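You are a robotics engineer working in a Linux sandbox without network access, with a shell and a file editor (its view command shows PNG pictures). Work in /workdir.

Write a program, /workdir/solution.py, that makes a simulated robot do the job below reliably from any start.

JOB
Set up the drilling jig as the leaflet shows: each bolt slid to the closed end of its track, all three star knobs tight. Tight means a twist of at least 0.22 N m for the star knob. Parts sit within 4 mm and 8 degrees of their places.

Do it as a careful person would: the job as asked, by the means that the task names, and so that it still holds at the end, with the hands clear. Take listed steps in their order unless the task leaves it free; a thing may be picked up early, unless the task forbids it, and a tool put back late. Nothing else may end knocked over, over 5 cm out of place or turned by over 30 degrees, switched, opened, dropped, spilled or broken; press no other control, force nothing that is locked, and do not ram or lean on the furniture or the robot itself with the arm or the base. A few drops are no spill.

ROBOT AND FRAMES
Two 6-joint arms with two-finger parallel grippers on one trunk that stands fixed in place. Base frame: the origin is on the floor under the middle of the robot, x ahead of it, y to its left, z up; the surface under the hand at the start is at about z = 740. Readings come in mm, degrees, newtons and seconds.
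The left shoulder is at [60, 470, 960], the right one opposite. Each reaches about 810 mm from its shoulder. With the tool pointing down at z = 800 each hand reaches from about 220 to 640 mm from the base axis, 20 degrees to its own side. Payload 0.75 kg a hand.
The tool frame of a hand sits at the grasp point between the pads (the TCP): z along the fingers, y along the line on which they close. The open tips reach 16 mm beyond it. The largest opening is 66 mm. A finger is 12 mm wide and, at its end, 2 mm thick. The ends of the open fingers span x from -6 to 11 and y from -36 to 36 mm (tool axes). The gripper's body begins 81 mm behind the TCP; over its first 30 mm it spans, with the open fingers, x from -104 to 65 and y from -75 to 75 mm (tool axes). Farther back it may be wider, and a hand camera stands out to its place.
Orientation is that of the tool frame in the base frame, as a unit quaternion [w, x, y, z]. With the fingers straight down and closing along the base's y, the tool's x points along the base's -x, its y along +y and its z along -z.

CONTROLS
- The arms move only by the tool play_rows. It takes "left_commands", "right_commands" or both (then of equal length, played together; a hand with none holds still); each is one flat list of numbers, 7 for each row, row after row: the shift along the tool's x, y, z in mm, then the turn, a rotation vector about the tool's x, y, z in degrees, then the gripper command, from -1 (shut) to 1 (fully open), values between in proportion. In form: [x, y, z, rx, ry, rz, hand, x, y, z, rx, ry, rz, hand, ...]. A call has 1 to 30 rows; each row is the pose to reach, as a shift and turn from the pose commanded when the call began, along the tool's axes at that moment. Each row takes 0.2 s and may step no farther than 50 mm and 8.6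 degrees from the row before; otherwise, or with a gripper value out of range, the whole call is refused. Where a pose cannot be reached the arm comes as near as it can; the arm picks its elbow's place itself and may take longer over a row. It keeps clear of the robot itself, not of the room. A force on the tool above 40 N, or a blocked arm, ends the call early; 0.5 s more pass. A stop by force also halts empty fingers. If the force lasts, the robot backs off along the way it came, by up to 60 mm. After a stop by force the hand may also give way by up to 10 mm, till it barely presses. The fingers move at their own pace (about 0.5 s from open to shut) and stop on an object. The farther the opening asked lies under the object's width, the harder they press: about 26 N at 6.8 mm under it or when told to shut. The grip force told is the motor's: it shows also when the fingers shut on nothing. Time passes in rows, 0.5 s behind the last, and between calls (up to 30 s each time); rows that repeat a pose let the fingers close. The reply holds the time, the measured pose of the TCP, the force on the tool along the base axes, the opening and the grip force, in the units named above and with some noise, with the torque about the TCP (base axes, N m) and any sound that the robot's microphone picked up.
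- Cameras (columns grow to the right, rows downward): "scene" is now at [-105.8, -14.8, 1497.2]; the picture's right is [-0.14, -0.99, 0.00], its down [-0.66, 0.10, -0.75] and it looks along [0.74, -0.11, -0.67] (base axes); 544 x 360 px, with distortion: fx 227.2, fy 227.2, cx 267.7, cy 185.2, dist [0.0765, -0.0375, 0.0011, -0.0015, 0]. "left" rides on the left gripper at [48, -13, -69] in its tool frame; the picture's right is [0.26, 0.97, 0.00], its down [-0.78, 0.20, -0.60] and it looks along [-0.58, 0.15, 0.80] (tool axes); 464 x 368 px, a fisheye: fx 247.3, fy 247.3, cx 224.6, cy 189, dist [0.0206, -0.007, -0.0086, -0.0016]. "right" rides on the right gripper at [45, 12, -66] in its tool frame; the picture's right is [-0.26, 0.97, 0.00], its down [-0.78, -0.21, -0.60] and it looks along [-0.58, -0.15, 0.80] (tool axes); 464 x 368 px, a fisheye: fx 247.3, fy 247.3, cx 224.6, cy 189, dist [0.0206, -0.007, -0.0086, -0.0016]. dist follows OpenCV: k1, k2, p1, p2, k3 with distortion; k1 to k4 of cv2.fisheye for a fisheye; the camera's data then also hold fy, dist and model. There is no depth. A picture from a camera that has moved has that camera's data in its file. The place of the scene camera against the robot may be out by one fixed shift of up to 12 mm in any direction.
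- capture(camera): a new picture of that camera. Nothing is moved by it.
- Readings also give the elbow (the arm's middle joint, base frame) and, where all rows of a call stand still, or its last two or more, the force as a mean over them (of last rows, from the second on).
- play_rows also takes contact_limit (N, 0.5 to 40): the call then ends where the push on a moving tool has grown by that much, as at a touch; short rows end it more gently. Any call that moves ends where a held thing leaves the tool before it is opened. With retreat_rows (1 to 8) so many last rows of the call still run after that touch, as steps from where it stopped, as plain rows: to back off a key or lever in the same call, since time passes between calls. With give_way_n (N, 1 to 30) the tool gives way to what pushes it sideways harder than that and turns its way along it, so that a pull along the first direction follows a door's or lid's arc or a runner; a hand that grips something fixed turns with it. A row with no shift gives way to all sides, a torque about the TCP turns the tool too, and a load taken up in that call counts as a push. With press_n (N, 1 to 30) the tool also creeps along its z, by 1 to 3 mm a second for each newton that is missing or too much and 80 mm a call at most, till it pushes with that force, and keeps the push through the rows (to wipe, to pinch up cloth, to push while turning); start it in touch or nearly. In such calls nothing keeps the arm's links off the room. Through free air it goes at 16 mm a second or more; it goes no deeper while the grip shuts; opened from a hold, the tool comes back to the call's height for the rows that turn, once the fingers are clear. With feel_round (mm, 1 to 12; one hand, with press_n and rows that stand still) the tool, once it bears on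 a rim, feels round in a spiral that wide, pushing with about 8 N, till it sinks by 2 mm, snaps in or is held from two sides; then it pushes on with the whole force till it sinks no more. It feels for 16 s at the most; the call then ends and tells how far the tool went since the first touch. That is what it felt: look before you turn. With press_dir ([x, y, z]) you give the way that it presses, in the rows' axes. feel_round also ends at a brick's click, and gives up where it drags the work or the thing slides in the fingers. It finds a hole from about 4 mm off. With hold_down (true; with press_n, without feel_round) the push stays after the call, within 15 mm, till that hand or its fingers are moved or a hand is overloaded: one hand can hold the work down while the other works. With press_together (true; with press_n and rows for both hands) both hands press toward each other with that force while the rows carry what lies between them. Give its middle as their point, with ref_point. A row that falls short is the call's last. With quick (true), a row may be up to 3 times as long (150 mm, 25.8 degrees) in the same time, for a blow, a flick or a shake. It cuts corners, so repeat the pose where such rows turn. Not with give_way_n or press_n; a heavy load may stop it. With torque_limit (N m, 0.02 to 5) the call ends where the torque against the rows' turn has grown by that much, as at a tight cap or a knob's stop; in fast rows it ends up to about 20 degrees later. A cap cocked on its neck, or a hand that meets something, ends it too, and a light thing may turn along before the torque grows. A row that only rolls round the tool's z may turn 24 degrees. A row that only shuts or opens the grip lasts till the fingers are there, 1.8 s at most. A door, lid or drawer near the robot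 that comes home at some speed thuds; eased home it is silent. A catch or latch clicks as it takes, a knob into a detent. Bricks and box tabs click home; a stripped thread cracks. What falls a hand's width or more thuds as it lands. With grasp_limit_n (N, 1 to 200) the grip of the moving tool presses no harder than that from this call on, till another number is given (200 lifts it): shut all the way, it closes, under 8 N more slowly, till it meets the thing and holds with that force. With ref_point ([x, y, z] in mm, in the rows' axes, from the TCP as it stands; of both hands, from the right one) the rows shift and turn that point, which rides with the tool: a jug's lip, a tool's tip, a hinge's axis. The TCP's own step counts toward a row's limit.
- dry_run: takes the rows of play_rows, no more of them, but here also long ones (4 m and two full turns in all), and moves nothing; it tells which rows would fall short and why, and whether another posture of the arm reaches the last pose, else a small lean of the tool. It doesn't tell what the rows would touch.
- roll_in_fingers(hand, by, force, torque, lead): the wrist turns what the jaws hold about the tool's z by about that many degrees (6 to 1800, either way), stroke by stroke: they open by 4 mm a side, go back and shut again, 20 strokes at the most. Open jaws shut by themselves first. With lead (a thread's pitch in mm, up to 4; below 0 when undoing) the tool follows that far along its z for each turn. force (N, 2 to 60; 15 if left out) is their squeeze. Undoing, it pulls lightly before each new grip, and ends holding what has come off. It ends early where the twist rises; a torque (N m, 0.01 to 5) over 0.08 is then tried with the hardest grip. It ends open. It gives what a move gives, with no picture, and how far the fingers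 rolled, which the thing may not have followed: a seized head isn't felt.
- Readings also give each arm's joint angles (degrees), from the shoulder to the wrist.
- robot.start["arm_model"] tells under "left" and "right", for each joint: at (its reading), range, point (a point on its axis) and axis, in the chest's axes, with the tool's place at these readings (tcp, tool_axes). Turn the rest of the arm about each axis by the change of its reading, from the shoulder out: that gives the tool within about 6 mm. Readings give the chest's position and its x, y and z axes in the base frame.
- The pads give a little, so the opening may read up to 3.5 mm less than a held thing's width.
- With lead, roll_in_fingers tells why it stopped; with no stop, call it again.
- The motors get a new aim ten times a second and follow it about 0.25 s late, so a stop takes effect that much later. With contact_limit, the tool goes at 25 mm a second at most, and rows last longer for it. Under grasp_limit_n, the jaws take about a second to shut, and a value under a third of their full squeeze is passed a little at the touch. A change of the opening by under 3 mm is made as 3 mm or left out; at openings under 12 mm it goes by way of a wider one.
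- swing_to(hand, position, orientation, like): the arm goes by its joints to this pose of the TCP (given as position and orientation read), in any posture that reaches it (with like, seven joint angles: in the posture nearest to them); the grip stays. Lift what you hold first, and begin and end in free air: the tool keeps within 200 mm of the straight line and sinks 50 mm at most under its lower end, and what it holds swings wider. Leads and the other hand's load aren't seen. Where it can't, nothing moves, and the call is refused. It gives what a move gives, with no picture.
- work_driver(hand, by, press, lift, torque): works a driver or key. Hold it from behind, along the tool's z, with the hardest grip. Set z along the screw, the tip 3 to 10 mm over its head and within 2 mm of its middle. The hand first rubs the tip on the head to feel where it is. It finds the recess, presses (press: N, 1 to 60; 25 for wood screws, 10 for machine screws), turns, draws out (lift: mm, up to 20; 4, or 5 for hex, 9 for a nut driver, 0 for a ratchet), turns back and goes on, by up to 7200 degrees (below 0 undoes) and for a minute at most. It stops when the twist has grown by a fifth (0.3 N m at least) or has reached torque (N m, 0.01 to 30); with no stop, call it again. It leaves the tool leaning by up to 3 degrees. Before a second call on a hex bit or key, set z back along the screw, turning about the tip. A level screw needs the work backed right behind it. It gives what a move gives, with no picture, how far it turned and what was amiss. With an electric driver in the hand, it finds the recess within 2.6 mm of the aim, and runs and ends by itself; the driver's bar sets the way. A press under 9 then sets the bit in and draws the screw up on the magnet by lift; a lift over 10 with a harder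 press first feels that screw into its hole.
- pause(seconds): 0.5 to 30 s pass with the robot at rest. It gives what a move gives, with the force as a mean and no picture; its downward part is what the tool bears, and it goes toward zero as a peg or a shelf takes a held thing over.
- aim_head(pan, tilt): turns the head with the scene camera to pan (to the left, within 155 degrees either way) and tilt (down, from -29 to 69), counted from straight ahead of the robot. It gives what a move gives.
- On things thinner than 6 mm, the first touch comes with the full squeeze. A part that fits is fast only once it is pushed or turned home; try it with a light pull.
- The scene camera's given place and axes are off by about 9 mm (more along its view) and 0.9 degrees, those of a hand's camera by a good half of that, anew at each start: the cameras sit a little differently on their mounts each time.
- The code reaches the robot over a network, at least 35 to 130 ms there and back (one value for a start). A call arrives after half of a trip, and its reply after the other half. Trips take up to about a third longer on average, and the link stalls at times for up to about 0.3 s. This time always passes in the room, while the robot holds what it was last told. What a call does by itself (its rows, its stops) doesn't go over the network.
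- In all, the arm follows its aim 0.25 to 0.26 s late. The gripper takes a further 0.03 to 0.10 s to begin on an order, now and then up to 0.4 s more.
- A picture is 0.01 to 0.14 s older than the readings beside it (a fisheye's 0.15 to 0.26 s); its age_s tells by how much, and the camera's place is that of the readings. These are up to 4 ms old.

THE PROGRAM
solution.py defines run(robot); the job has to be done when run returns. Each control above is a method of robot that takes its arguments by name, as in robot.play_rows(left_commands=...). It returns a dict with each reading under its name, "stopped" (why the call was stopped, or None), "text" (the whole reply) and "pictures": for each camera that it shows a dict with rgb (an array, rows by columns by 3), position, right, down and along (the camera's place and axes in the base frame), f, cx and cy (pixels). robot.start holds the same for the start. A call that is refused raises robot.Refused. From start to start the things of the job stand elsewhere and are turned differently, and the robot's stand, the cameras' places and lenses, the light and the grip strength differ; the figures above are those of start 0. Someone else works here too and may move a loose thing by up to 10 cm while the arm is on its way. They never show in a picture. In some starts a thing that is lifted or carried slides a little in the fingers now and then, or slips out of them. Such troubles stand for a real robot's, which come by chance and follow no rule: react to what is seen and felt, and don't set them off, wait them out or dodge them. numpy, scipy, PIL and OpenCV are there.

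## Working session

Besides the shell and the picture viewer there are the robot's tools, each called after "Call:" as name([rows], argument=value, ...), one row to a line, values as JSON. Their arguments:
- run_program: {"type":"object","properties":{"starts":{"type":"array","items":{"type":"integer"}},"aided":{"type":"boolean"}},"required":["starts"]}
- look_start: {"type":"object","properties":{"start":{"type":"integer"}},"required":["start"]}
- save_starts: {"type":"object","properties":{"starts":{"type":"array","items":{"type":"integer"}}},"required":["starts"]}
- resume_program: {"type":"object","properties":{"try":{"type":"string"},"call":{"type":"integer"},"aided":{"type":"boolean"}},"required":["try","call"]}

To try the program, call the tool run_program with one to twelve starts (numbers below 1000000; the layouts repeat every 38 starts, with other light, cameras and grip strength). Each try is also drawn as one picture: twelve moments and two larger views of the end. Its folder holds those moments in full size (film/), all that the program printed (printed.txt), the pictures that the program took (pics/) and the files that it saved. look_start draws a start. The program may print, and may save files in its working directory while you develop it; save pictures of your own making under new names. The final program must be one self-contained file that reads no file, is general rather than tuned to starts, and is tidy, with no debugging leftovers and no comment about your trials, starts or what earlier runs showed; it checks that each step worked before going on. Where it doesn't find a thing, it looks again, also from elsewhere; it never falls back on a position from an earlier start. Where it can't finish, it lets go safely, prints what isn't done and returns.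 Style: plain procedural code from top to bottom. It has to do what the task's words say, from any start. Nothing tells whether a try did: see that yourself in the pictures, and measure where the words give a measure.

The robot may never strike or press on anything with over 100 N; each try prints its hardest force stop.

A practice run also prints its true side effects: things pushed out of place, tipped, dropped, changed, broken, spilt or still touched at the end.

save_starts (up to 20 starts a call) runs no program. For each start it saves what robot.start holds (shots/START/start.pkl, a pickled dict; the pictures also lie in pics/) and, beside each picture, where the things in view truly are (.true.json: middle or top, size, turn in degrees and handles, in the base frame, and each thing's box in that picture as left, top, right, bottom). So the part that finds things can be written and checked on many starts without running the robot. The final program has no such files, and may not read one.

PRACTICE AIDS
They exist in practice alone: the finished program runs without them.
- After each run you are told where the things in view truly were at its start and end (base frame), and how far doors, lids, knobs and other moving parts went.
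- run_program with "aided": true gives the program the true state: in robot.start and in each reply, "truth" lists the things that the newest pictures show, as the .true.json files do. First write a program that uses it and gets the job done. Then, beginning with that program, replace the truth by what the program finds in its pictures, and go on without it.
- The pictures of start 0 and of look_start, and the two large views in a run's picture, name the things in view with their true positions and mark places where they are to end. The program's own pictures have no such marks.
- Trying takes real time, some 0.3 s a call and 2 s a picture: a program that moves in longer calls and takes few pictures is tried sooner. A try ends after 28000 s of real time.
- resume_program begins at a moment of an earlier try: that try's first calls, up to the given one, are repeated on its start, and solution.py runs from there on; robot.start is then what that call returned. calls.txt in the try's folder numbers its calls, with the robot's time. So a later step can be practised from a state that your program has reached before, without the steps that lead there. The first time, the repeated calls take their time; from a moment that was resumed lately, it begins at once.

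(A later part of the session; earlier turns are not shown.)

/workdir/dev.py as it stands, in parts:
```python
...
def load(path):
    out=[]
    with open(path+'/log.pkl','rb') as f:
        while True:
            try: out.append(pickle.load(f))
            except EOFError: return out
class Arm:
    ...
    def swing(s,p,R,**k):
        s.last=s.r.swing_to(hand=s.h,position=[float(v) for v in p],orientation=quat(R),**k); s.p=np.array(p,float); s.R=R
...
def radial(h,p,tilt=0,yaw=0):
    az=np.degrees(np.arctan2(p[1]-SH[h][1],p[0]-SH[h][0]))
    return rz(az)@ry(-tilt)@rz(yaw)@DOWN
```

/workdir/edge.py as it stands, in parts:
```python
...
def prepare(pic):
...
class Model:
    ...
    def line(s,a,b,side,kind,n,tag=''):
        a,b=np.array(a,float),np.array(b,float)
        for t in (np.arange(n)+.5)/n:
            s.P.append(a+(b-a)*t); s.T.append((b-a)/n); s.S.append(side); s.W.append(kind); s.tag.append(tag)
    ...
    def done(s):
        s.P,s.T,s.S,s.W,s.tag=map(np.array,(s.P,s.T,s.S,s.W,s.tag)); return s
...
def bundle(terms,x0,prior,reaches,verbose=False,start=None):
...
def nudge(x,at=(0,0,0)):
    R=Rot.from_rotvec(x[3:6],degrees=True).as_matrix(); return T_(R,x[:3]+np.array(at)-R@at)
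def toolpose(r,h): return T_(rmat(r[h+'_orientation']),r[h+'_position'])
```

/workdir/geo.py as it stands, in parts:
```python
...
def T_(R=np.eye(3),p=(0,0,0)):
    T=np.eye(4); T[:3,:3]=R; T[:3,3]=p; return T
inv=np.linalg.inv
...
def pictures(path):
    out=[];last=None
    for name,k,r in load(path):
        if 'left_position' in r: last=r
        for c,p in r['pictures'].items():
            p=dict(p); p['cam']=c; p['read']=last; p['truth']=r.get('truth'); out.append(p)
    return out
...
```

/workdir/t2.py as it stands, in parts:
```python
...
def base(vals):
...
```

```bash
cd /workdir; cat > kin.py <<'E'
from edge import *
DARK=(-1,0,0)
def fk(h,a):
    R1=rz(a[0]); R=R1@ry(a[1]+a[2]); Rt=R@rz(a[3])@ry(a[4])@rz(a[5])
    return T_(Rt,SH[h]+R1@ry(a[1])@[60,0,300]+300*R[:,2]+200*Rt[:,2])
def ik(h,T):
    w=T[:3,3]-200*T[:3,2]-SH[h]; az=np.degrees(np.arctan2(w[1],w[0])); r=np.hypot(w[0],w[1]); d=np.hypot(r,w[2]); U=np.hypot(60,300)
    al=np.degrees(np.arccos(np.clip((U*U+d*d-9e4)/(2*U*d),-1,1))); be=np.degrees(np.arccos(np.clip((9e4+d*d-U*U)/(600*d),-1,1)))
    ph=np.degrees(np.arctan2(r,w[2])); q2=ph-al-11.31; q4=ph+be-q2
    e=Rot.from_matrix((rz(az)@ry(q2+q4)).T@T[:3,:3]).as_euler('ZYZ',degrees=True)
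    return np.array([az,q2,q4,*e])
def joints(r,h):
    q=np.array(r[h+'_joint angles']); s=1 if h=='right' else -1
    return np.array([s*q[0],q[1],q[3],s*q[4],q[5],s*q[6]])
def nominal(h):
    s=1 if h=='right' else -1
    R=np.array([[-s*.256,-.7765,-.5765],[.967,-s*.2065,-s*.152],[0,-.596,.803]]); u,_,v=np.linalg.svd(R)
    return T_(u@v,[48,s*12.5,-68.5])
def fingers(w):
    m=Model()
    for s in (-1,1):
        y=s*w/2
        m.line([-1,y+s*.13,14.7],[-24.6,y+s*6.65,-50.7],[1,0,0],DARK,30); m.line([.5,y,16],[8.5,y,16],[0,0,-1],DARK,8); m.line([9.7,y+s*1.57,15],[15.8,y+s*15.2,-15.7],[-1,0,-1],DARK,20)
    return m.done()
def findmount(p):
    p=prepare({k:v for k,v in p.items() if k not in ('gx','gy')}); p['free'][2:-2,2:-2]=1; h=p['cam']; m=fingers(p['read'][h+'_width'])
    x,f,sd=max((bundle(lambda x:[(p,m,inv(nominal(h)@nudge(x)))],np.zeros(6),[3,3,7,.3,.3,.3],[30,20,15,10,6,4,3,3],start=[0,0,z,0,0,0]) for z in (-12,-6,0,6,12)),key=lambda r:r[1])
    return nominal(h)@nudge(x)
E
cat > t5.py <<'E'
from kin import *
from t2 import base
m=base((-100,100,9.5,4.3,78,19.7,-42.3,25.4,25.4,44.8,13.9,10.3))
np.set_printoptions(precision=2)
out=[]
for s,B in ((7,T_(rz(-90),[555,80,740])),(13,T_(rz(89),[527,29,740])),(19,T_(rz(99),[510,10,740]))):
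    P=pictures(f'runs/008_start{s}')
    for h in ('left','right'):
        L=[p for p in P if p['cam']==h]; M=findmount(L[0]); print(s,h)
        last=np.zeros(6)
        for k,p in enumerate(L[1:]):
            if k in (1,2,3): continue
            prepare(p); tool=toolpose(p['read'],h); a=ik(h,tool)
            if k==0: print('fk check',(fk(h,joints(p['read'],h))-tool)[:3,3],a-joints(p['read'],h))
            rng=np.random.default_rng(0)
            def true(x): return nudge(x,tool[:3,3])@tool
            x,f,sd=max((bundle(lambda x:[(p,m,inv(true(x)@M)@B)],np.zeros(6),[10]*3+[5]*3,[20,12,8,5,3,2],start=last+rng.normal(size=6)*([3]*3+[1.5]*3)*(j>0)) for j in range(12 if k==0 else 4)),key=lambda r:r[1])
            last=x
            out.append((s,h,k,a,true(x),f,sd))
            if s!=19: print(k,'%.2f'%f,np.round(a).astype(int),'dx',np.round(x,1),'dq',ik(h,true(x))-a,'sd %.1f'%sd[:3].max())
pickle.dump(out,open('tmp/cal.pkl','wb'))
E
python3 t5.py | sed 's/  */ /g'
```

```text
7 left
fk check [ 0.21 -0.03 -0.82] [-0.03 -0.21 0.25 0.06 -0.15 -0.08]
0 0.89 [-38 51 55 1 74 0] dx [-0.1 -2.3 0.3 -1.7 0. 1.1] dq [ 0.29 -0.62 1.15 -1.42 -1.57 -0.41] sd 0.2
4 0.90 [-38 42 69 0 66 0] dx [ 0.2 -2.3 0.9 -1.6 -0.2 1.3] dq [ 0.21 -0.52 0.85 -1.15 -1.42 -0.64] sd 0.3
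5 0.91 [-38 40 70 0 65 0] dx [ 0. -2.2 0.8 -1.6 -0.1 1.2] dq [ 0.23 -0.53 0.89 -1.25 -1.45 -0.55] sd 0.3
6 0.90 [-38 40 69 0 66 0] dx [ 0. -2.1 0.8 -1.7 -0.1 1.3] dq [ 0.26 -0.57 0.96 -1.29 -1.5 -0.55] sd 0.3
7 0.90 [-38 40 69 0 65 0] dx [-0. -2.4 0.8 -1.7 -0.1 1.3] dq [ 0.22 -0.51 0.85 -1.26 -1.43 -0.62] sd 0.3
8 0.90 [-38 40 69 1 66 -1] dx [-0. -2.2 1. -1.6 -0.1 1.3] dq [ 0.22 -0.55 0.88 -1.19 -1.4 -0.66] sd 0.3
9 0.90 [-38 41 69 1 66 0] dx [-0.3 -2. 1. -1.7 -0.1 1.2] dq [ 0.26 -0.62 1.01 -1.31 -1.48 -0.48] sd 0.3
10 0.90 [-38 42 69 1 66 0] dx [-0.2 -2.2 0.6 -1.7 -0.1 1.2] dq [ 0.26 -0.57 1. -1.37 -1.53 -0.42] sd 0.3
11 0.89 [-38 40 69 1 65 0] dx [-0.1 -2.1 1. -1.7 -0.1 1.2] dq [ 0.24 -0.59 0.95 -1.26 -1.46 -0.53] sd 0.4
12 0.89 [-38 21 83 1 76 0] dx [-0.6 -2.9 0. -1.7 -0.1 1.1] dq [ 0.23 -0.5 0.76 -1.32 -1.38 -0.55] sd 1.4
13 0.88 [-29 42 65 0 64 50] dx [-0.8 -1.8 1.4 -1.6 -0.6 1.1] dq [ 0.14 -0.97 1.68 -1.09 -2. -0.67] sd 0.8
14 0.91 [-47 42 65 1 63 -50] dx [ 0. -1.3 1.1 -1.8 0.4 1. ] dq [ 0.4 -0.63 1.06 -1.57 -1.51 -0.14] sd 0.5
15 0.89 [-38 38 87 1 21 -1] dx [ 1. 0.5 3.2 -1.6 -0.2 1.5] dq [ 0.17 -0.56 0.86 -0.53 -1.46 -1.28] sd 0.2
16 0.95 [-38 56 39 0 56 0] dx [-1.9 -0.3 4.3 -1.4 -0.4 1.2] dq [-0.09 -1.93 3.28 -0.12 -2.5 -1.44] sd 5.3
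7 right
fk check [-0.01 0.18 -1.18] [-0. -0.21 0.17 -0.03 -0.06 0.01]
0 0.88 [48 51 55 0 74 0] dx [ 4.5 -9.8 1. -2.1 4. -1.8] dq [-1.56 2.9 -5.71 1.51 7.02 -0.01] sd 0.7
4 0.88 [48 42 69 0 66 0] dx [ 4.6 -9.5 -0.3 -2.1 3.9 -1.8] dq [-1.59 2.29 -4.32 1.51 6.2 -0.15] sd 0.9
5 0.87 [48 40 69 0 66 0] dx [ 4.8 -9.5 -0.1 -2. 3.9 -1.8] dq [-1.61 2.21 -4.19 1.52 6.08 -0.12] sd 1.0
6 0.88 [48 40 69 0 66 0] dx [ 4.9 -9.7 -0.2 -2. 3.9 -1.8] dq [-1.65 2.21 -4.17 1.59 6.08 -0.26] sd 1.0
7 0.88 [48 40 69 0 66 0] dx [ 4.7 -9.5 -0.2 -2. 3.9 -1.9] dq [-1.61 2.19 -4.16 1.55 6.04 -0.07] sd 1.0
8 0.87 [48 40 69 0 66 0] dx [ 4.8 -9.7 -0.2 -2. 3.9 -1.8] dq [-1.62 2.26 -4.28 1.51 6.2 -0.17] sd 1.0
9 0.87 [48 40 69 0 66 0] dx [ 4.9 -9.6 -0.3 -2. 3.9 -1.8] dq [-1.63 2.19 -4.14 1.58 6.01 -0.21] sd 1.0
10 0.87 [48 42 69 0 66 0] dx [ 4.6 -9.7 -0. -1.9 3.9 -1.8] dq [-1.63 2.13 -4.08 1.6 6.01 -0.24] sd 0.9
11 0.87 [48 40 70 0 65 0] dx [ 4.8 -9.4 -0.3 -2. 3.9 -1.8] dq [-1.61 2.2 -4.15 1.54 6.06 -0.15] sd 1.0
12 0.88 [48 21 83 0 76 0] dx [ 4.6 -8.5 0. -2. 3.8 -1.7] dq [-1.8 2.09 -3.17 1.44 5.07 -0.38] sd 2.5
13 0.87 [57 42 65 0 64 50] dx [ 7.1 -11.4 -0.6 -2.3 4.1 -1.8] dq [-1.99 1.93 -3.84 2.24 6.06 -0.68] sd 1.4
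14 0.85 [ 39 42 65 0 64 -50] dx [ 2.5 -8. -1. -1.3 3.7 -1.9] dq [-1.22 2.19 -4.19 1.24 5.68 0.45] sd 1.1
15 0.84 [48 38 87 1 21 -1] dx [ 8. -10.6 -5.6 -1.6 4.2 -2. ] dq [-1.8 1.33 -2.99 3.33 5.72 -1.7 ] sd 0.4
16 0.88 [48 55 41 0 54 0] dx [ 6.1 -10.4 -4.8 -1.7 4.2 -1.4] dq [-1.48 3.85 -7.84 1.89 8.04 -0.01] sd 0.3
13 left
fk check [-0.08 -0.22 -0.79] [ 0.04 -0.22 0.27 -0.04 -0.2 0.02]
0 0.86 [-43 52 54 0 75 0] dx [ 0.1 -0.4 2.8 -4.4 2.1 1.8] dq [ 1.66 -1.45 2.38 -4.92 -2.32 1.35] sd 0.3
4 0.86 [-43 42 68 0 66 0] dx [ 0.1 0.1 2.9 -4.3 1.9 2. ] dq [ 1.65 -1.28 1.99 -4.95 -2.18 1.46] sd 0.4
5 0.87 [-43 40 69 0 66 0] dx [ 0.2 0.2 3. -4.4 1.9 2.1] dq [ 1.7 -1.28 1.96 -4.99 -2.17 1.43] sd 0.5
6 0.87 [-43 41 69 0 66 0] dx [ 0.1 0. 2.7 -4.4 1.9 2. ] dq [ 1.66 -1.29 2.03 -4.97 -2.26 1.37] sd 0.5
7 0.86 [-43 41 69 1 66 0] dx [-0. 0.3 3. -4.4 1.9 2. ] dq [ 1.67 -1.34 2.06 -4.96 -2.2 1.4 ] sd 0.5
8 0.86 [-44 41 68 1 66 -1] dx [-0.1 0.1 2.8 -4.4 1.9 2.1] dq [ 1.66 -1.36 2.15 -4.95 -2.35 1.31] sd 0.5
9 0.86 [-43 41 69 0 66 0] dx [ 0.2 0.2 2.9 -4.3 1.9 2. ] dq [ 1.66 -1.27 1.96 -4.95 -2.15 1.45] sd 0.5
10 0.86 [-43 42 68 0 66 0] dx [ 0.3 0.2 2.9 -4.3 1.8 2.1] dq [ 1.64 -1.28 2. -4.85 -2.18 1.32] sd 0.4
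11 0.86 [-43 41 69 0 66 0] dx [ 0.1 0.3 2.9 -4.4 1.9 2. ] dq [ 1.69 -1.35 2.11 -5.01 -2.3 1.45] sd 0.5
12 0.89 [-43 21 83 0 76 0] dx [-2.1 -2. 2.1 -4.6 2.2 1.7] dq [ 1.79 -1.11 1.43 -5.05 -1.73 1.48] sd 1.8
13 0.90 [-34 42 64 0 64 50] dx [ 0.4 1. 3.5 -4.9 1.7 1.7] dq [ 1.86 -1.23 1.88 -5.57 -1.89 1.84] sd 0.7
14 0.89 [-52 42 65 1 64 -50] dx [ 1.3 1.9 3.3 -3.7 2.6 1.9] dq [ 1.71 -1.3 1.99 -4.74 -1.93 1.29] sd 1.1
15 0.86 [-43 38 87 0 21 0] dx [ 7.4 8.8 4.9 -3.5 1.1 3.3] dq [ 1.73 -0.98 1.51 -5.47 -2.03 1.95] sd 0.3
16 0.93 [-43 56 39 0 56 0] dx [ 4.3 4.7 4.8 -4.1 2. 1.1] dq [ 1.75 -1.67 2.86 -5.14 -2.47 1.4 ] sd 0.5
13 right
fk check [ 0.04 0.28 -0.67] [-0.04 -0.23 0.31 0.08 -0.21 0.05]
0 0.86 [47 51 55 0 74 0] dx [ 0.5 0.2 0.3 0.9 0.8 -2.9] dq [-0.44 -0.06 0.08 1.22 -0.19 2.09] sd 0.4
4 0.88 [47 42 69 0 66 0] dx [ 0.5 0.5 0.2 1.1 0.8 -2.9] dq [-0.46 -0.07 0.11 1.34 -0.32 1.99] sd 0.7
5 0.89 [47 40 70 0 66 0] dx [ 0.4 0.2 0.2 1.1 0.9 -2.9] dq [-0.47 -0.08 0.14 1.33 -0.28 1.98] sd 0.7
6 0.89 [47 40 69 0 66 0] dx [ 0.3 0.4 0.2 1.1 0.8 -3. ] dq [-0.43 -0.12 0.21 1.29 -0.37 2.1 ] sd 0.7
7 0.89 [47 40 69 0 66 0] dx [ 0.6 0.2 0.2 1.1 0.9 -2.9] dq [-0.47 -0.09 0.16 1.31 -0.32 2. ] sd 0.7
8 0.89 [47 40 69 0 66 0] dx [ 0.6 0.2 0.1 1.1 0.9 -2.9] dq [-0.46 -0.05 0.1 1.27 -0.25 2.07] sd 0.7
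9 0.88 [47 40 69 0 66 0] dx [ 0.4 0.2 0.1 1.1 0.8 -2.9] dq [-0.45 -0.11 0.21 1.3 -0.38 2.02] sd 0.7
10 0.88 [47 42 69 0 66 0] dx [ 0.6 0.3 0.3 1. 0.8 -2.9] dq [-0.44 -0.04 0.03 1.25 -0.2 2.04] sd 0.6
11 0.88 [47 40 70 0 65 0] dx [ 0.6 0.4 0. 1.2 0.8 -3. ] dq [-0.47 -0.11 0.23 1.36 -0.48 2.06] sd 0.7
12 0.90 [47 21 83 0 76 0] dx [ 0.2 1.4 -0.9 1.1 0.6 -2.8] dq [-0.44 -0.03 0.24 1.29 -0.65 2.01] sd 2.1
13 0.89 [56 42 65 0 64 50] dx [ 1.4 -0.7 -0.5 1.1 0.9 -2.9] dq [-0.49 -0.2 0.52 1.04 -0.71 2.12] sd 1.0
14 0.91 [ 38 42 65 0 64 -50] dx [-0.2 0.2 0.3 1.4 1. -2.8] dq [-0.42 -0.11 0.16 1.42 -0.16 2.04] sd 0.7
15 0.85 [47 38 87 0 21 -1] dx [ 2.7 -1.9 0.7 1.7 1.4 -2.9] dq [-0.48 -0.06 0.1 1.36 -0.32 1.95] sd 0.2
16 0.91 [47 56 39 0 55 0] dx [ 1.6 -1.9 0.5 1.9 1.6 -2.3] dq [-0.58 -0.48 0.96 1.55 -0.8 1.84] sd 0.5
19 left
fk check [ 0.24 -0.08 -0.21] [-0.02 -0.06 0.07 0.02 0.01 -0.13]
19 right
fk check [ 0.12 0.24 -0.53] [ 0.02 -0.08 0.05 -0.09 0.06 0.01]
```

```bash
cd /workdir; cat > t6.py <<'E'
from kin import *
from scipy.optimize import least_squares
np.set_printoptions(precision=1)
out=pickle.load(open('tmp/cal.pkl','rb'))
def model(h,a,x):
    T=fk(h,a+x[:6]+np.r_[0,x[14]*(np.sin(np.radians(a[1]+11))+np.sin(np.radians(a[1]+a[2]))),x[15]*np.sin(np.radians(a[1]+a[2])),0,x[16]*np.sin(np.radians(a[1]+a[2]+a[4])),0])@T_(rx(x[17])@ry(x[18]),x[11:14])
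    return nudge(np.r_[x[6:11],0],SH[h])@T
for name,pri in (('joints',[3]*6+[1e-3]*13),('+shift',[3]*6+[15]*3+[1e-3]*10),('+sag',[3]*6+[15]*3+[1e-3]*5+[1]*3+[1e-3]*2),('+tool',[3]*6+[1e-3]*5+[15]*3+[1e-3]*3+[2]*2),('all',[3]*6+[15]*3+[1]*2+[10]*3+[1]*3+[2]*2)):
  print(name)
  for s in (7,13,19):
    for h in ('left','right'):
        D=[o for o in out if o[0]==s and o[1]==h and o[5]>.7 and o[2] not in (6,7,8,9,10)]
        def err(x): return np.array([np.r_[(model(h,o[3],x)-o[4])[:3,3],rv(model(h,o[3],x)[:3,:3]@o[4][:3,:3].T)] for o in D])
        W=np.array([1/(o[6]+[.2]*3+[.05]*3) if 0 else 1/(o[6]+np.array([.3]*3+[.08]*3)) for o in D])
        r=least_squares(lambda x:np.r_[(err(x)*W).ravel(),x/pri],np.zeros(19)); e=err(r.x)
        print(' ',s,h,len(D),'chi %.2f'%np.sqrt(((e*W)**2).mean()),'max %.1f %.1f'%(np.abs(e[:,:3]).max(),np.abs(e[:,3:]).max()),r.x[np.array(pri)>.01] if name!='joints' else '')
E
python3 t6.py | sed 's/  */ /g'
```

```text
joints
 7 left 9 chi 0.52 max 3.1 0.5 
 7 right 9 chi 1.66 max 4.4 0.7 
 13 left 9 chi 0.75 max 1.4 0.3 
 13 right 9 chi 0.43 max 1.1 0.3 
 19 left 9 chi 0.52 max 1.1 0.1 
 19 right 9 chi 0.64 max 1.5 0.3 
+shift
 7 left 9 chi 0.43 max 2.8 0.4 [ 0.5 -0.1 0.4 -1.3 -1.4 -0.3 -2.8 -0.8 1.4]
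 7 right 9 chi 0.55 max 2.3 0.5 [-0.5 0.4 -0.3 1.6 3.9 0.9 13.6 -0.5 3.3]
 13 left 9 chi 0.54 max 1.5 0.4 [ 1.6 -0.5 0.4 -5. -1.4 1.3 -2.3 2.9 -0.4]
 13 right 9 chi 0.42 max 1.1 0.3 [-0.6 0. -0.1 1.3 -0.2 1.9 -1. 0.2 0.1]
 19 left 9 chi 0.37 max 0.9 0.1 [ 1.5 -0.1 0.9 -3.1 -1. 1. -1.3 -1.8 4.5]
 19 right 9 chi 0.55 max 1.1 0.3 [ 1. -0.1 -0. -2.3 -1.7 1.8 -3.3 1.8 0.2]
+sag
 7 left 9 chi 0.40 max 2.8 0.5 [ 0.5 -0.7 0.3 -1.3 -1.3 -0.2 -2.3 -1.2 0. 0.2 0.2 0. ]
 7 right 9 chi 0.54 max 2.0 0.5 [-0.5 0.8 -0.5 1.6 3.8 0.9 13.5 -0.7 4.3 -0.2 0.3 0.1]
 13 left 9 chi 0.52 max 1.4 0.3 [ 1.7 -1.1 0.5 -5. -1.2 1.3 -1.9 2.4 -2.1 0.2 0. -0.1]
 13 right 9 chi 0.41 max 1.0 0.3 [-0.6 -0.1 -0.1 1.3 -0.2 1.9 -0.8 0.3 -0.4 0. 0.1 0. ]
 19 left 9 chi 0.36 max 1.0 0.1 [ 1.4 -0.3 0.9 -3.1 -0.9 1. -1.1 -1.8 3.7 0.1 0.1 0.2]
 19 right 9 chi 0.54 max 1.1 0.3 [ 1. 0.1 -0.2 -2.3 -1.8 1.8 -3.3 1.8 1. -0.1 0.3 -0. ]
+tool
 7 left 9 chi 0.47 max 3.5 0.5 [ 0.3 -0.7 1.1 -1.4 -1.5 -0.4 -0.2 -0.3 0.8 -0.1 0.1]
 7 right 9 chi 0.82 max 1.8 0.4 [-1.2 0.9 -1.5 1.4 3.8 0.3 -3.8 -2.4 -0.5 -0.2 0.8]
 13 left 9 chi 0.46 max 1.1 0.2 [ 1.7 -0.9 1.1 -4.9 -1. 1.4 -0.2 -0.1 0.6 0. -0.6]
 13 right 9 chi 0.34 max 1.1 0.1 [-0.5 -0. 0. 1.3 0. 2. -0.9 0.3 -0.2 -0.1 -0.3]
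 19 left 9 chi 0.38 max 0.9 0.1 [ 1.3 -0.4 0.8 -3.2 -0.5 0.8 -0.8 -0.1 -1. -0.1 -0. ]
 19 right 9 chi 0.51 max 1.8 0.2 [ 1.3 -0.4 0.4 -2.4 -1.7 2.1 -0.3 1.2 0.4 -0.1 0. ]
all
 7 left 9 chi 0.23 max 1.6 0.5 [ 0.5 0. -0.3 -1.4 -0.8 -0.3 -5.3 2. -3.1 -0. 0. -1.8 -0.2 -1. -0. -0.2 -0.2 -0.1 0.2]
 7 right 9 chi 0.24 max 1.3 0.1 [-0.5 0.6 -0.5 1.5 3.6 0.9 11.8 -3.5 0.5 0.1 0.1 -1.6 0.3 -1.3 -0.1 -0. -0.1 0.2 0.6]
 13 left 9 chi 0.25 max 0.5 0.2 [ 1.7 -0.5 0.3 -4.9 -0.9 1.3 -2.2 2.9 1. -0.1 0.1 -1.3 -0.1 0.5 0.1 0.1 -0. -0.1 -0.5]
 13 right 9 chi 0.27 max 1.2 0.2 [-0.6 0.1 -0.3 1.3 0.2 1.9 -2.3 0.1 -1.2 -0. -0.1 -1.4 -0. -0.7 0. 0. -0.1 -0.2 -0.2]
 19 left 9 chi 0.22 max 0.4 0.1 [ 1.3 -0.3 0.7 -3.3 -0.7 0.9 -1. 0. 3.2 0.3 -0.2 -0.9 -0.2 0.1 0.1 0. 0.2 0.1 -0.1]
 19 right 9 chi 0.29 max 0.9 0.2 [ 0.9 -0.1 -0.2 -2.7 -1.5 1.8 -5.7 1.2 -0.4 0.4 0.3 -1.1 -0.1 0.5 0. -0.1 0. -0. 0.1]
```

```bash
cd /workdir; sed -i 's/+200\*Rt/+199.75*Rt/; s/-200\*T\[:3,2\]/-199.75*T[:3,2]/' kin.py; cat > solution.py <<'E'
import sys; sys.path.insert(0,'/workdir')
from kin import *
def run(robot):
    robot=Log(robot); H=('left','right')
    A={h:Arm(robot,h) for h in H}
    for h,s in zip(H,(1,-1)): A[h].to([330,s*470,960],DOWN)
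    for h,s in zip(H,(1,-1)):
        p=np.array([530,s*250,880.]); A[h].to(p,radial(h,p,10)); A[h].swing(p,radial(h,p,10))
    C={h:T_(A[h].R,A[h].p) for h in H}; a0={h:ik(h,C[h]) for h in H}
    u=np.array([.12,.12,-.2,.3,.3,.5]); k=0; rec=[]
    for d,hold in [(15,0),(0,0),(0,5)]+[(1,0)]*8+[(-1,0)]*20+[(-15,0),(0,0)]+[(3,1)]*8+[(-3,2)]*8+[(20,2),(0,0),(0,0),(-20,2),(0,0),(0,0)]:
        k+=d; cmd={}
        for h in H:
            T=fk(h,a0[h]+k*u); D=inv(C[h])@T; C[h]=T
            cmd[h+'_commands']=[float(v) for v in [*D[:3,3],*rv(D[:3,:3]),1]]*(1+hold)
        r=robot.play_rows(**cmd); rec.append((d,hold,{h:a0[h]+k*u for h in H},r))
    pickle.dump(rec,open('rec.pkl','wb'))
    b=[t for t in robot.start['truth'] if t['name']=='jig base'][0]['centre']
    for h,s in zip(H,(1,-1)):
        a=A[h]; a.p=C[h][:3,3]; a.R=C[h][:3,:3]; a.to([330,s*470,960],DOWN)
    for h,s in zip(H,(1,-1)):
        a=A[h]; e=(np.array(b)-SH[h])*[1,1,0]; e/=np.linalg.norm(e); p=SH[h]*[1,1,0]+620*e+[0,0,810]
        a.to(p+[0,0,60],radial(h,p,15))
        for yaw in (0,-60,-120,-60,0,60,120):
            a.to(p,radial(h,p,15,yaw),hold=3); a.pic()
        a.to(p+[0,0,60],radial(h,p,15)); a.to([330,s*470,960],DOWN)
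E
cat > t7.py <<'E'
from kin import *
import glob
np.set_printoptions(precision=2)
def jac(h,a):
    T=fk(h,a); J=np.zeros((6,6))
    for j in range(6):
        U=fk(h,a+1e-3*np.eye(6)[j]); J[:3,j]=(U-T)[:3,3]/1e-3; J[3:,j]=rv(U[:3,:3]@T[:3,:3].T)/1e-3
    return J
for n,D in enumerate(sorted(glob.glob(sys.argv[1]+'*'))):
    rec=pickle.load(open(D+'/rec.pkl','rb'))
    for h in ('left','right'):
        lag=np.array([c[h]-ik(h,toolpose(r,h)) for d,ho,c,r in rec]); tau=[]
        for d,ho,c,r in rec:
            J=jac(h,c[h]); tau.append(J[:3].T@r[h+'_ft_force']*180/np.pi/1000+J[3:].T@r[h+'_ft_torque'])
        tau=np.array(tau)
        print(D,h,'kp',np.array([np.polyfit(lag[:,j],tau[:,j],1)[0] for j in range(6)]),'up',lag[4:11].mean(0),lag[4:11].std(0),'down',lag[24:31].mean(0),lag[24:31].std(0))
        if n==0 and h=='left':
            for (d,ho,c,r),l in zip(rec,lag): print(d,ho,l,end=';')
            print()
E
```

```text
(no output)
```

Call:
run_program(starts=[1,24], aided=true)

```text
start 1: the program crashed; ended at 11 s after 7 calls; force stops 0; side effects: none; picture: runs/009_start1/film.png
truly, at the start (base frame, mm): jig base middle [555.0, 80.0, 753.0], turned -90.0 degrees; backing insert middle [445.0, -380.0, 745.0], turned 4.0 degrees; jig fence middle [500.0, -169.0, 765.0], turned 180.0 degrees; fence stop middle [516.0, -296.0, 760.0], turned 159.0 degrees; track bolt middle [411.0, 339.0, 769.0], turned -32.0 degrees; track bolt middle [456.0, 385.0, 769.0], turned 44.0 degrees; track bolt middle [590.0, 322.0, 769.0], turned -90.0 degrees; star knob middle [442.0, 292.0, 767.0], turned 83.0 degrees; star knob middle [515.0, 398.0, 767.0], turned 90.0 degrees; star knob middle [574.0, 396.0, 767.0], turned 67.0 degrees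; knob board middle [515.0, 360.0, 744.0], turned -90.0 degrees
truly, at the end (base frame, mm): jig base middle [555.0, 80.0, 753.0], turned -90.0 degrees; backing insert middle [445.0, -380.0, 745.0], turned 4.0 degrees; jig fence middle [500.0, -169.0, 765.0], turned 180.0 degrees; fence stop middle [516.0, -296.0, 760.0], turned 159.0 degrees; track bolt middle [411.0, 339.0, 769.0], turned -32.0 degrees; track bolt middle [456.0, 385.0, 769.0], turned 44.0 degrees; track bolt middle [590.0, 322.0, 769.0], turned -90.0 degrees; star knob middle [442.0, 292.0, 767.0], turned 83.0 degrees; star knob middle [515.0, 398.0, 767.0], turned 90.0 degrees; star knob middle [574.0, 396.0, 767.0], turned 67.0 degrees; fence board middle [500.0, -220.0, 761.0], turned -90.0 degrees; knob board middle [515.0, 360.0, 744.0], turned -90.0 degrees; leaflet middle [817.0, 155.0, 873.0], turned -87.0 degrees
Traceback (most recent call last):
  File "solution.py", line 16, in run
    r=robot.play_rows(**cmd); rec.append((d,hold,{h:a0[h]+k*u for h in H},r))
  File "/workdir/dev.py", line 18, in call
    r=getattr(s.r,name)(**k)
Refused: row 1 steps farther than a row can; nothing moved

start 24: the program crashed; ended at 13 s after 7 calls; force stops 0; side effects: none; picture: runs/009_start24/film.png
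truly, at the start (base frame, mm): jig base middle [499.0, 25.0, 753.0], turned -109.0 degrees; backing insert middle [426.0, -411.0, 745.0], turned 100.0 degrees; jig fence middle [476.0, -229.0, 765.0], turned 4.0 degrees; fence stop middle [491.0, -353.0, 760.0], turned 70.0 degrees; track bolt middle [364.0, 314.0, 748.0], turned 84.0 degrees; track bolt middle [515.0, 273.0, 769.0], turned -90.0 degrees; track bolt middle [576.0, 265.0, 769.0], turned 118.0 degrees; star knob middle [440.0, 348.0, 767.0], turned 90.0 degrees; star knob middle [515.0, 348.0, 767.0], turned 90.0 degrees; star knob middle [605.0, 467.0, 758.0], turned 81.0 degrees; knob board middle [515.0, 310.0, 744.0], turned -90.0 degrees; fence board middle [500.0, -270.0, 761.0], turned -90.0 degrees
truly, at the end (base frame, mm): jig base middle [499.0, 25.0, 753.0], turned -109.0 degrees; backing insert middle [426.0, -411.0, 745.0], turned 100.0 degrees; jig fence middle [476.0, -229.0, 765.0], turned 4.0 degrees; fence stop middle [491.0, -353.0, 760.0], turned 70.0 degrees; track bolt middle [364.0, 314.0, 748.0], turned 84.0 degrees; track bolt middle [515.0, 273.0, 769.0], turned -90.0 degrees; track bolt middle [576.0, 265.0, 769.0], turned 118.0 degrees; star knob middle [440.0, 348.0, 767.0], turned 90.0 degrees; star knob middle [515.0, 348.0, 767.0], turned 90.0 degrees; star knob middle [605.0, 467.0, 758.0], turned 81.0 degrees; fence board middle [500.0, -270.0, 761.0], turned -90.0 degrees; knob board middle [515.0, 310.0, 744.0], turned -90.0 degrees; leaflet middle [785.0, -16.0, 873.0], turned -86.0 degrees
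Traceback (most recent call last):
  File "solution.py", line 16, in run
    r=robot.play_rows(**cmd); rec.append((d,hold,{h:a0[h]+k*u for h in H},r))
  File "/workdir/dev.py", line 18, in call
    r=getattr(s.r,name)(**k)
Refused: row 1 steps farther than a row can; nothing moved
```

```bash
cd /workdir; python3 t7.py runs/009 | sed 's/  */ /g'
```

```text
Traceback (most recent call last):
  File "/workdir/t7.py", line 10, in <module>
    rec=pickle.load(open(D+'/rec.pkl','rb'))
                    ~~~~^^^^^^^^^^^^^^^^^^^
FileNotFoundError: [Errno 2] No such file or directory: 'runs/009_start1/rec.pkl'
```

```bash
cd /workdir; ls; cat dev.py; cat kin.py; cat solution.py
```

```text
__pycache__
dev.py
edge.py
geo.py
kin.py
mont.py
pics
runs
shots
solution.py
start0
t1.py
t2.py
t3.py
t4.py
t5.py
t6.py
t7.py
tab.py
tmp
import numpy as np, pickle, os, sys, time
from scipy.spatial.transform import Rotation as Rot
np.set_printoptions(precision=1,suppress=True,linewidth=200)
def quat(R):
    x,y,z,w=Rot.from_matrix(R).as_quat(); return [float(v) for v in (w,x,y,z)]
def rmat(q): return Rot.from_quat([q[1],q[2],q[3],q[0]]).as_matrix()
def rx(a): return Rot.from_euler('x',a,degrees=True).as_matrix()
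def ry(a): return Rot.from_euler('y',a,degrees=True).as_matrix()
def rz(a): return Rot.from_euler('z',a,degrees=True).as_matrix()
def rv(R): return Rot.from_matrix(R).as_rotvec(degrees=True)
DOWN=np.diag([-1.,1,-1])
class Log:
    def __init__(s,robot):
        s.r=robot; s.start=robot.start; s.Refused=robot.Refused
        s.f=open('log.pkl','wb'); pickle.dump(('start',{},robot.start),s.f); s.f.flush()
    def __getattr__(s,name):
        def call(**k):
            r=getattr(s.r,name)(**k)
            pickle.dump((name,k,r),s.f); s.f.flush()
            return r
        return call
def load(path):
    out=[]
    with open(path+'/log.pkl','rb') as f:
        while True:
            try: out.append(pickle.load(f))
            except EOFError: return out
class Arm:
    def __init__(s,robot,h):
        s.r=robot; s.h=h; s.g=1.0
        s.p=np.array(robot.start[h+'_position']); s.R=rmat(robot.start[h+'_orientation']); s.last=robot.start
    def show(s,tag=''):
        r=s.last;h=s.h
        p=np.array(r[h+'_position']);R=rmat(r[h+'_orientation'])
        print(tag,h,'t',r['clock'],'p',p,'err',p-s.p,'rot',rv(R@s.R.T),'F',r[h+'_ft_force'],'T',r[h+'_ft_torque'],'w',r[h+'_width'],r[h+'_grasp_force'],'q',r[h+'_joint angles'],r['stopped'] or '')
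    def swing(s,p,R,**k):
        s.last=s.r.swing_to(hand=s.h,position=[float(v) for v in p],orientation=quat(R),**k); s.p=np.array(p,float); s.R=R
    def to(s,p=None,R=None,g=None,step=30,astep=7,hold=0,**k):
        p=s.p if p is None else np.array(p,float); R=s.R if R is None else R
        if g is not None: s.g=g
        d=s.R.T@(p-s.p); w=rv(s.R.T@R)
        n=int(max(1,np.ceil(np.linalg.norm(d)/step),np.ceil(np.linalg.norm(w)/astep)))
        if n+hold>30:
            s.to((s.p+p)/2,s.R@Rot.from_rotvec(w/2,degrees=True).as_matrix(),step=step,astep=astep,**k)
            return s.to(p,R,step=step,astep=astep,hold=hold,**k)
        rows=[]
        for i in list(range(1,n+1))+[n]*hold: rows+=[*(d*i/n),*(w*i/n),s.g]
        s.last=s.r.play_rows(**{s.h+'_commands':[float(v) for v in rows]},**k); s.p=p; s.R=R
        return s.last
    def pic(s):
        return s.r.capture(camera=s.h)
SH={'left':np.array([60,470,960.]),'right':np.array([60,-470,960.])}
def radial(h,p,tilt=0,yaw=0):
    az=np.degrees(np.arctan2(p[1]-SH[h][1],p[0]-SH[h][0]))
    return rz(az)@ry(-tilt)@rz(yaw)@DOWN
from edge import *
DARK=(-1,0,0)
def fk(h,a):
    R1=rz(a[0]); R=R1@ry(a[1]+a[2]); Rt=R@rz(a[3])@ry(a[4])@rz(a[5])
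    return T_(Rt,SH[h]+R1@ry(a[1])@[60,0,300]+300*R[:,2]+199.75*Rt[:,2])
def ik(h,T):
    w=T[:3,3]-199.75*T[:3,2]-SH[h]; az=np.degrees(np.arctan2(w[1],w[0])); r=np.hypot(w[0],w[1]); d=np.hypot(r,w[2]); U=np.hypot(60,300)
    al=np.degrees(np.arccos(np.clip((U*U+d*d-9e4)/(2*U*d),-1,1))); be=np.degrees(np.arccos(np.clip((9e4+d*d-U*U)/(600*d),-1,1)))
    ph=np.degrees(np.arctan2(r,w[2])); q2=ph-al-11.31; q4=ph+be-q2
    e=Rot.from_matrix((rz(az)@ry(q2+q4)).T@T[:3,:3]).as_euler('ZYZ',degrees=True)
    return np.array([az,q2,q4,*e])
def joints(r,h):
    q=np.array(r[h+'_joint angles']); s=1 if h=='right' else -1
    return np.array([s*q[0],q[1],q[3],s*q[4],q[5],s*q[6]])
def nominal(h):
    s=1 if h=='right' else -1
    R=np.array([[-s*.256,-.7765,-.5765],[.967,-s*.2065,-s*.152],[0,-.596,.803]]); u,_,v=np.linalg.svd(R)
    return T_(u@v,[48,s*12.5,-68.5])
def fingers(w):
    m=Model()
    for s in (-1,1):
        y=s*w/2
        m.line([-1,y+s*.13,14.7],[-24.6,y+s*6.65,-50.7],[1,0,0],DARK,30); m.line([.5,y,16],[8.5,y,16],[0,0,-1],DARK,8); m.line([9.7,y+s*1.57,15],[15.8,y+s*15.2,-15.7],[-1,0,-1],DARK,20)
    return m.done()
def findmount(p):
    p=prepare({k:v for k,v in p.items() if k not in ('gx','gy')}); p['free'][2:-2,2:-2]=1; h=p['cam']; m=fingers(p['read'][h+'_width'])
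    x,f,sd=max((bundle(lambda x:[(p,m,inv(nominal(h)@nudge(x)))],np.zeros(6),[3,3,7,.3,.3,.3],[30,20,15,10,6,4,3,3],start=[0,0,z,0,0,0]) for z in (-12,-6,0,6,12)),key=lambda r:r[1])
    return nominal(h)@nudge(x)
import sys; sys.path.insert(0,'/workdir')
from kin import *
def run(robot):
    robot=Log(robot); H=('left','right')
    A={h:Arm(robot,h) for h in H}
    for h,s in zip(H,(1,-1)): A[h].to([330,s*470,960],DOWN)
    for h,s in zip(H,(1,-1)):
        p=np.array([530,s*250,880.]); A[h].to(p,radial(h,p,10)); A[h].swing(p,radial(h,p,10))
    C={h:T_(A[h].R,A[h].p) for h in H}; a0={h:ik(h,C[h]) for h in H}
    u=np.array([.12,.12,-.2,.3,.3,.5]); k=0; rec=[]
    for d,hold in [(15,0),(0,0),(0,5)]+[(1,0)]*8+[(-1,0)]*20+[(-15,0),(0,0)]+[(3,1)]*8+[(-3,2)]*8+[(20,2),(0,0),(0,0),(-20,2),(0,0),(0,0)]:
        k+=d; cmd={}
        for h in H:
            T=fk(h,a0[h]+k*u); D=inv(C[h])@T; C[h]=T
            cmd[h+'_commands']=[float(v) for v in [*D[:3,3],*rv(D[:3,:3]),1]]*(1+hold)
        r=robot.play_rows(**cmd); rec.append((d,hold,{h:a0[h]+k*u for h in H},r))
    pickle.dump(rec,open('rec.pkl','wb'))
    b=[t for t in robot.start['truth'] if t['name']=='jig base'][0]['centre']
    for h,s in zip(H,(1,-1)):
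        a=A[h]; a.p=C[h][:3,3]; a.R=C[h][:3,:3]; a.to([330,s*470,960],DOWN)
    for h,s in zip(H,(1,-1)):
        a=A[h]; e=(np.array(b)-SH[h])*[1,1,0]; e/=np.linalg.norm(e); p=SH[h]*[1,1,0]+620*e+[0,0,810]
        a.to(p+[0,0,60],radial(h,p,15))
        for yaw in (0,-60,-120,-60,0,60,120):
            a.to(p,radial(h,p,15,yaw),hold=3); a.pic()
        a.to(p+[0,0,60],radial(h,p,15)); a.to([330,s*470,960],DOWN)
```

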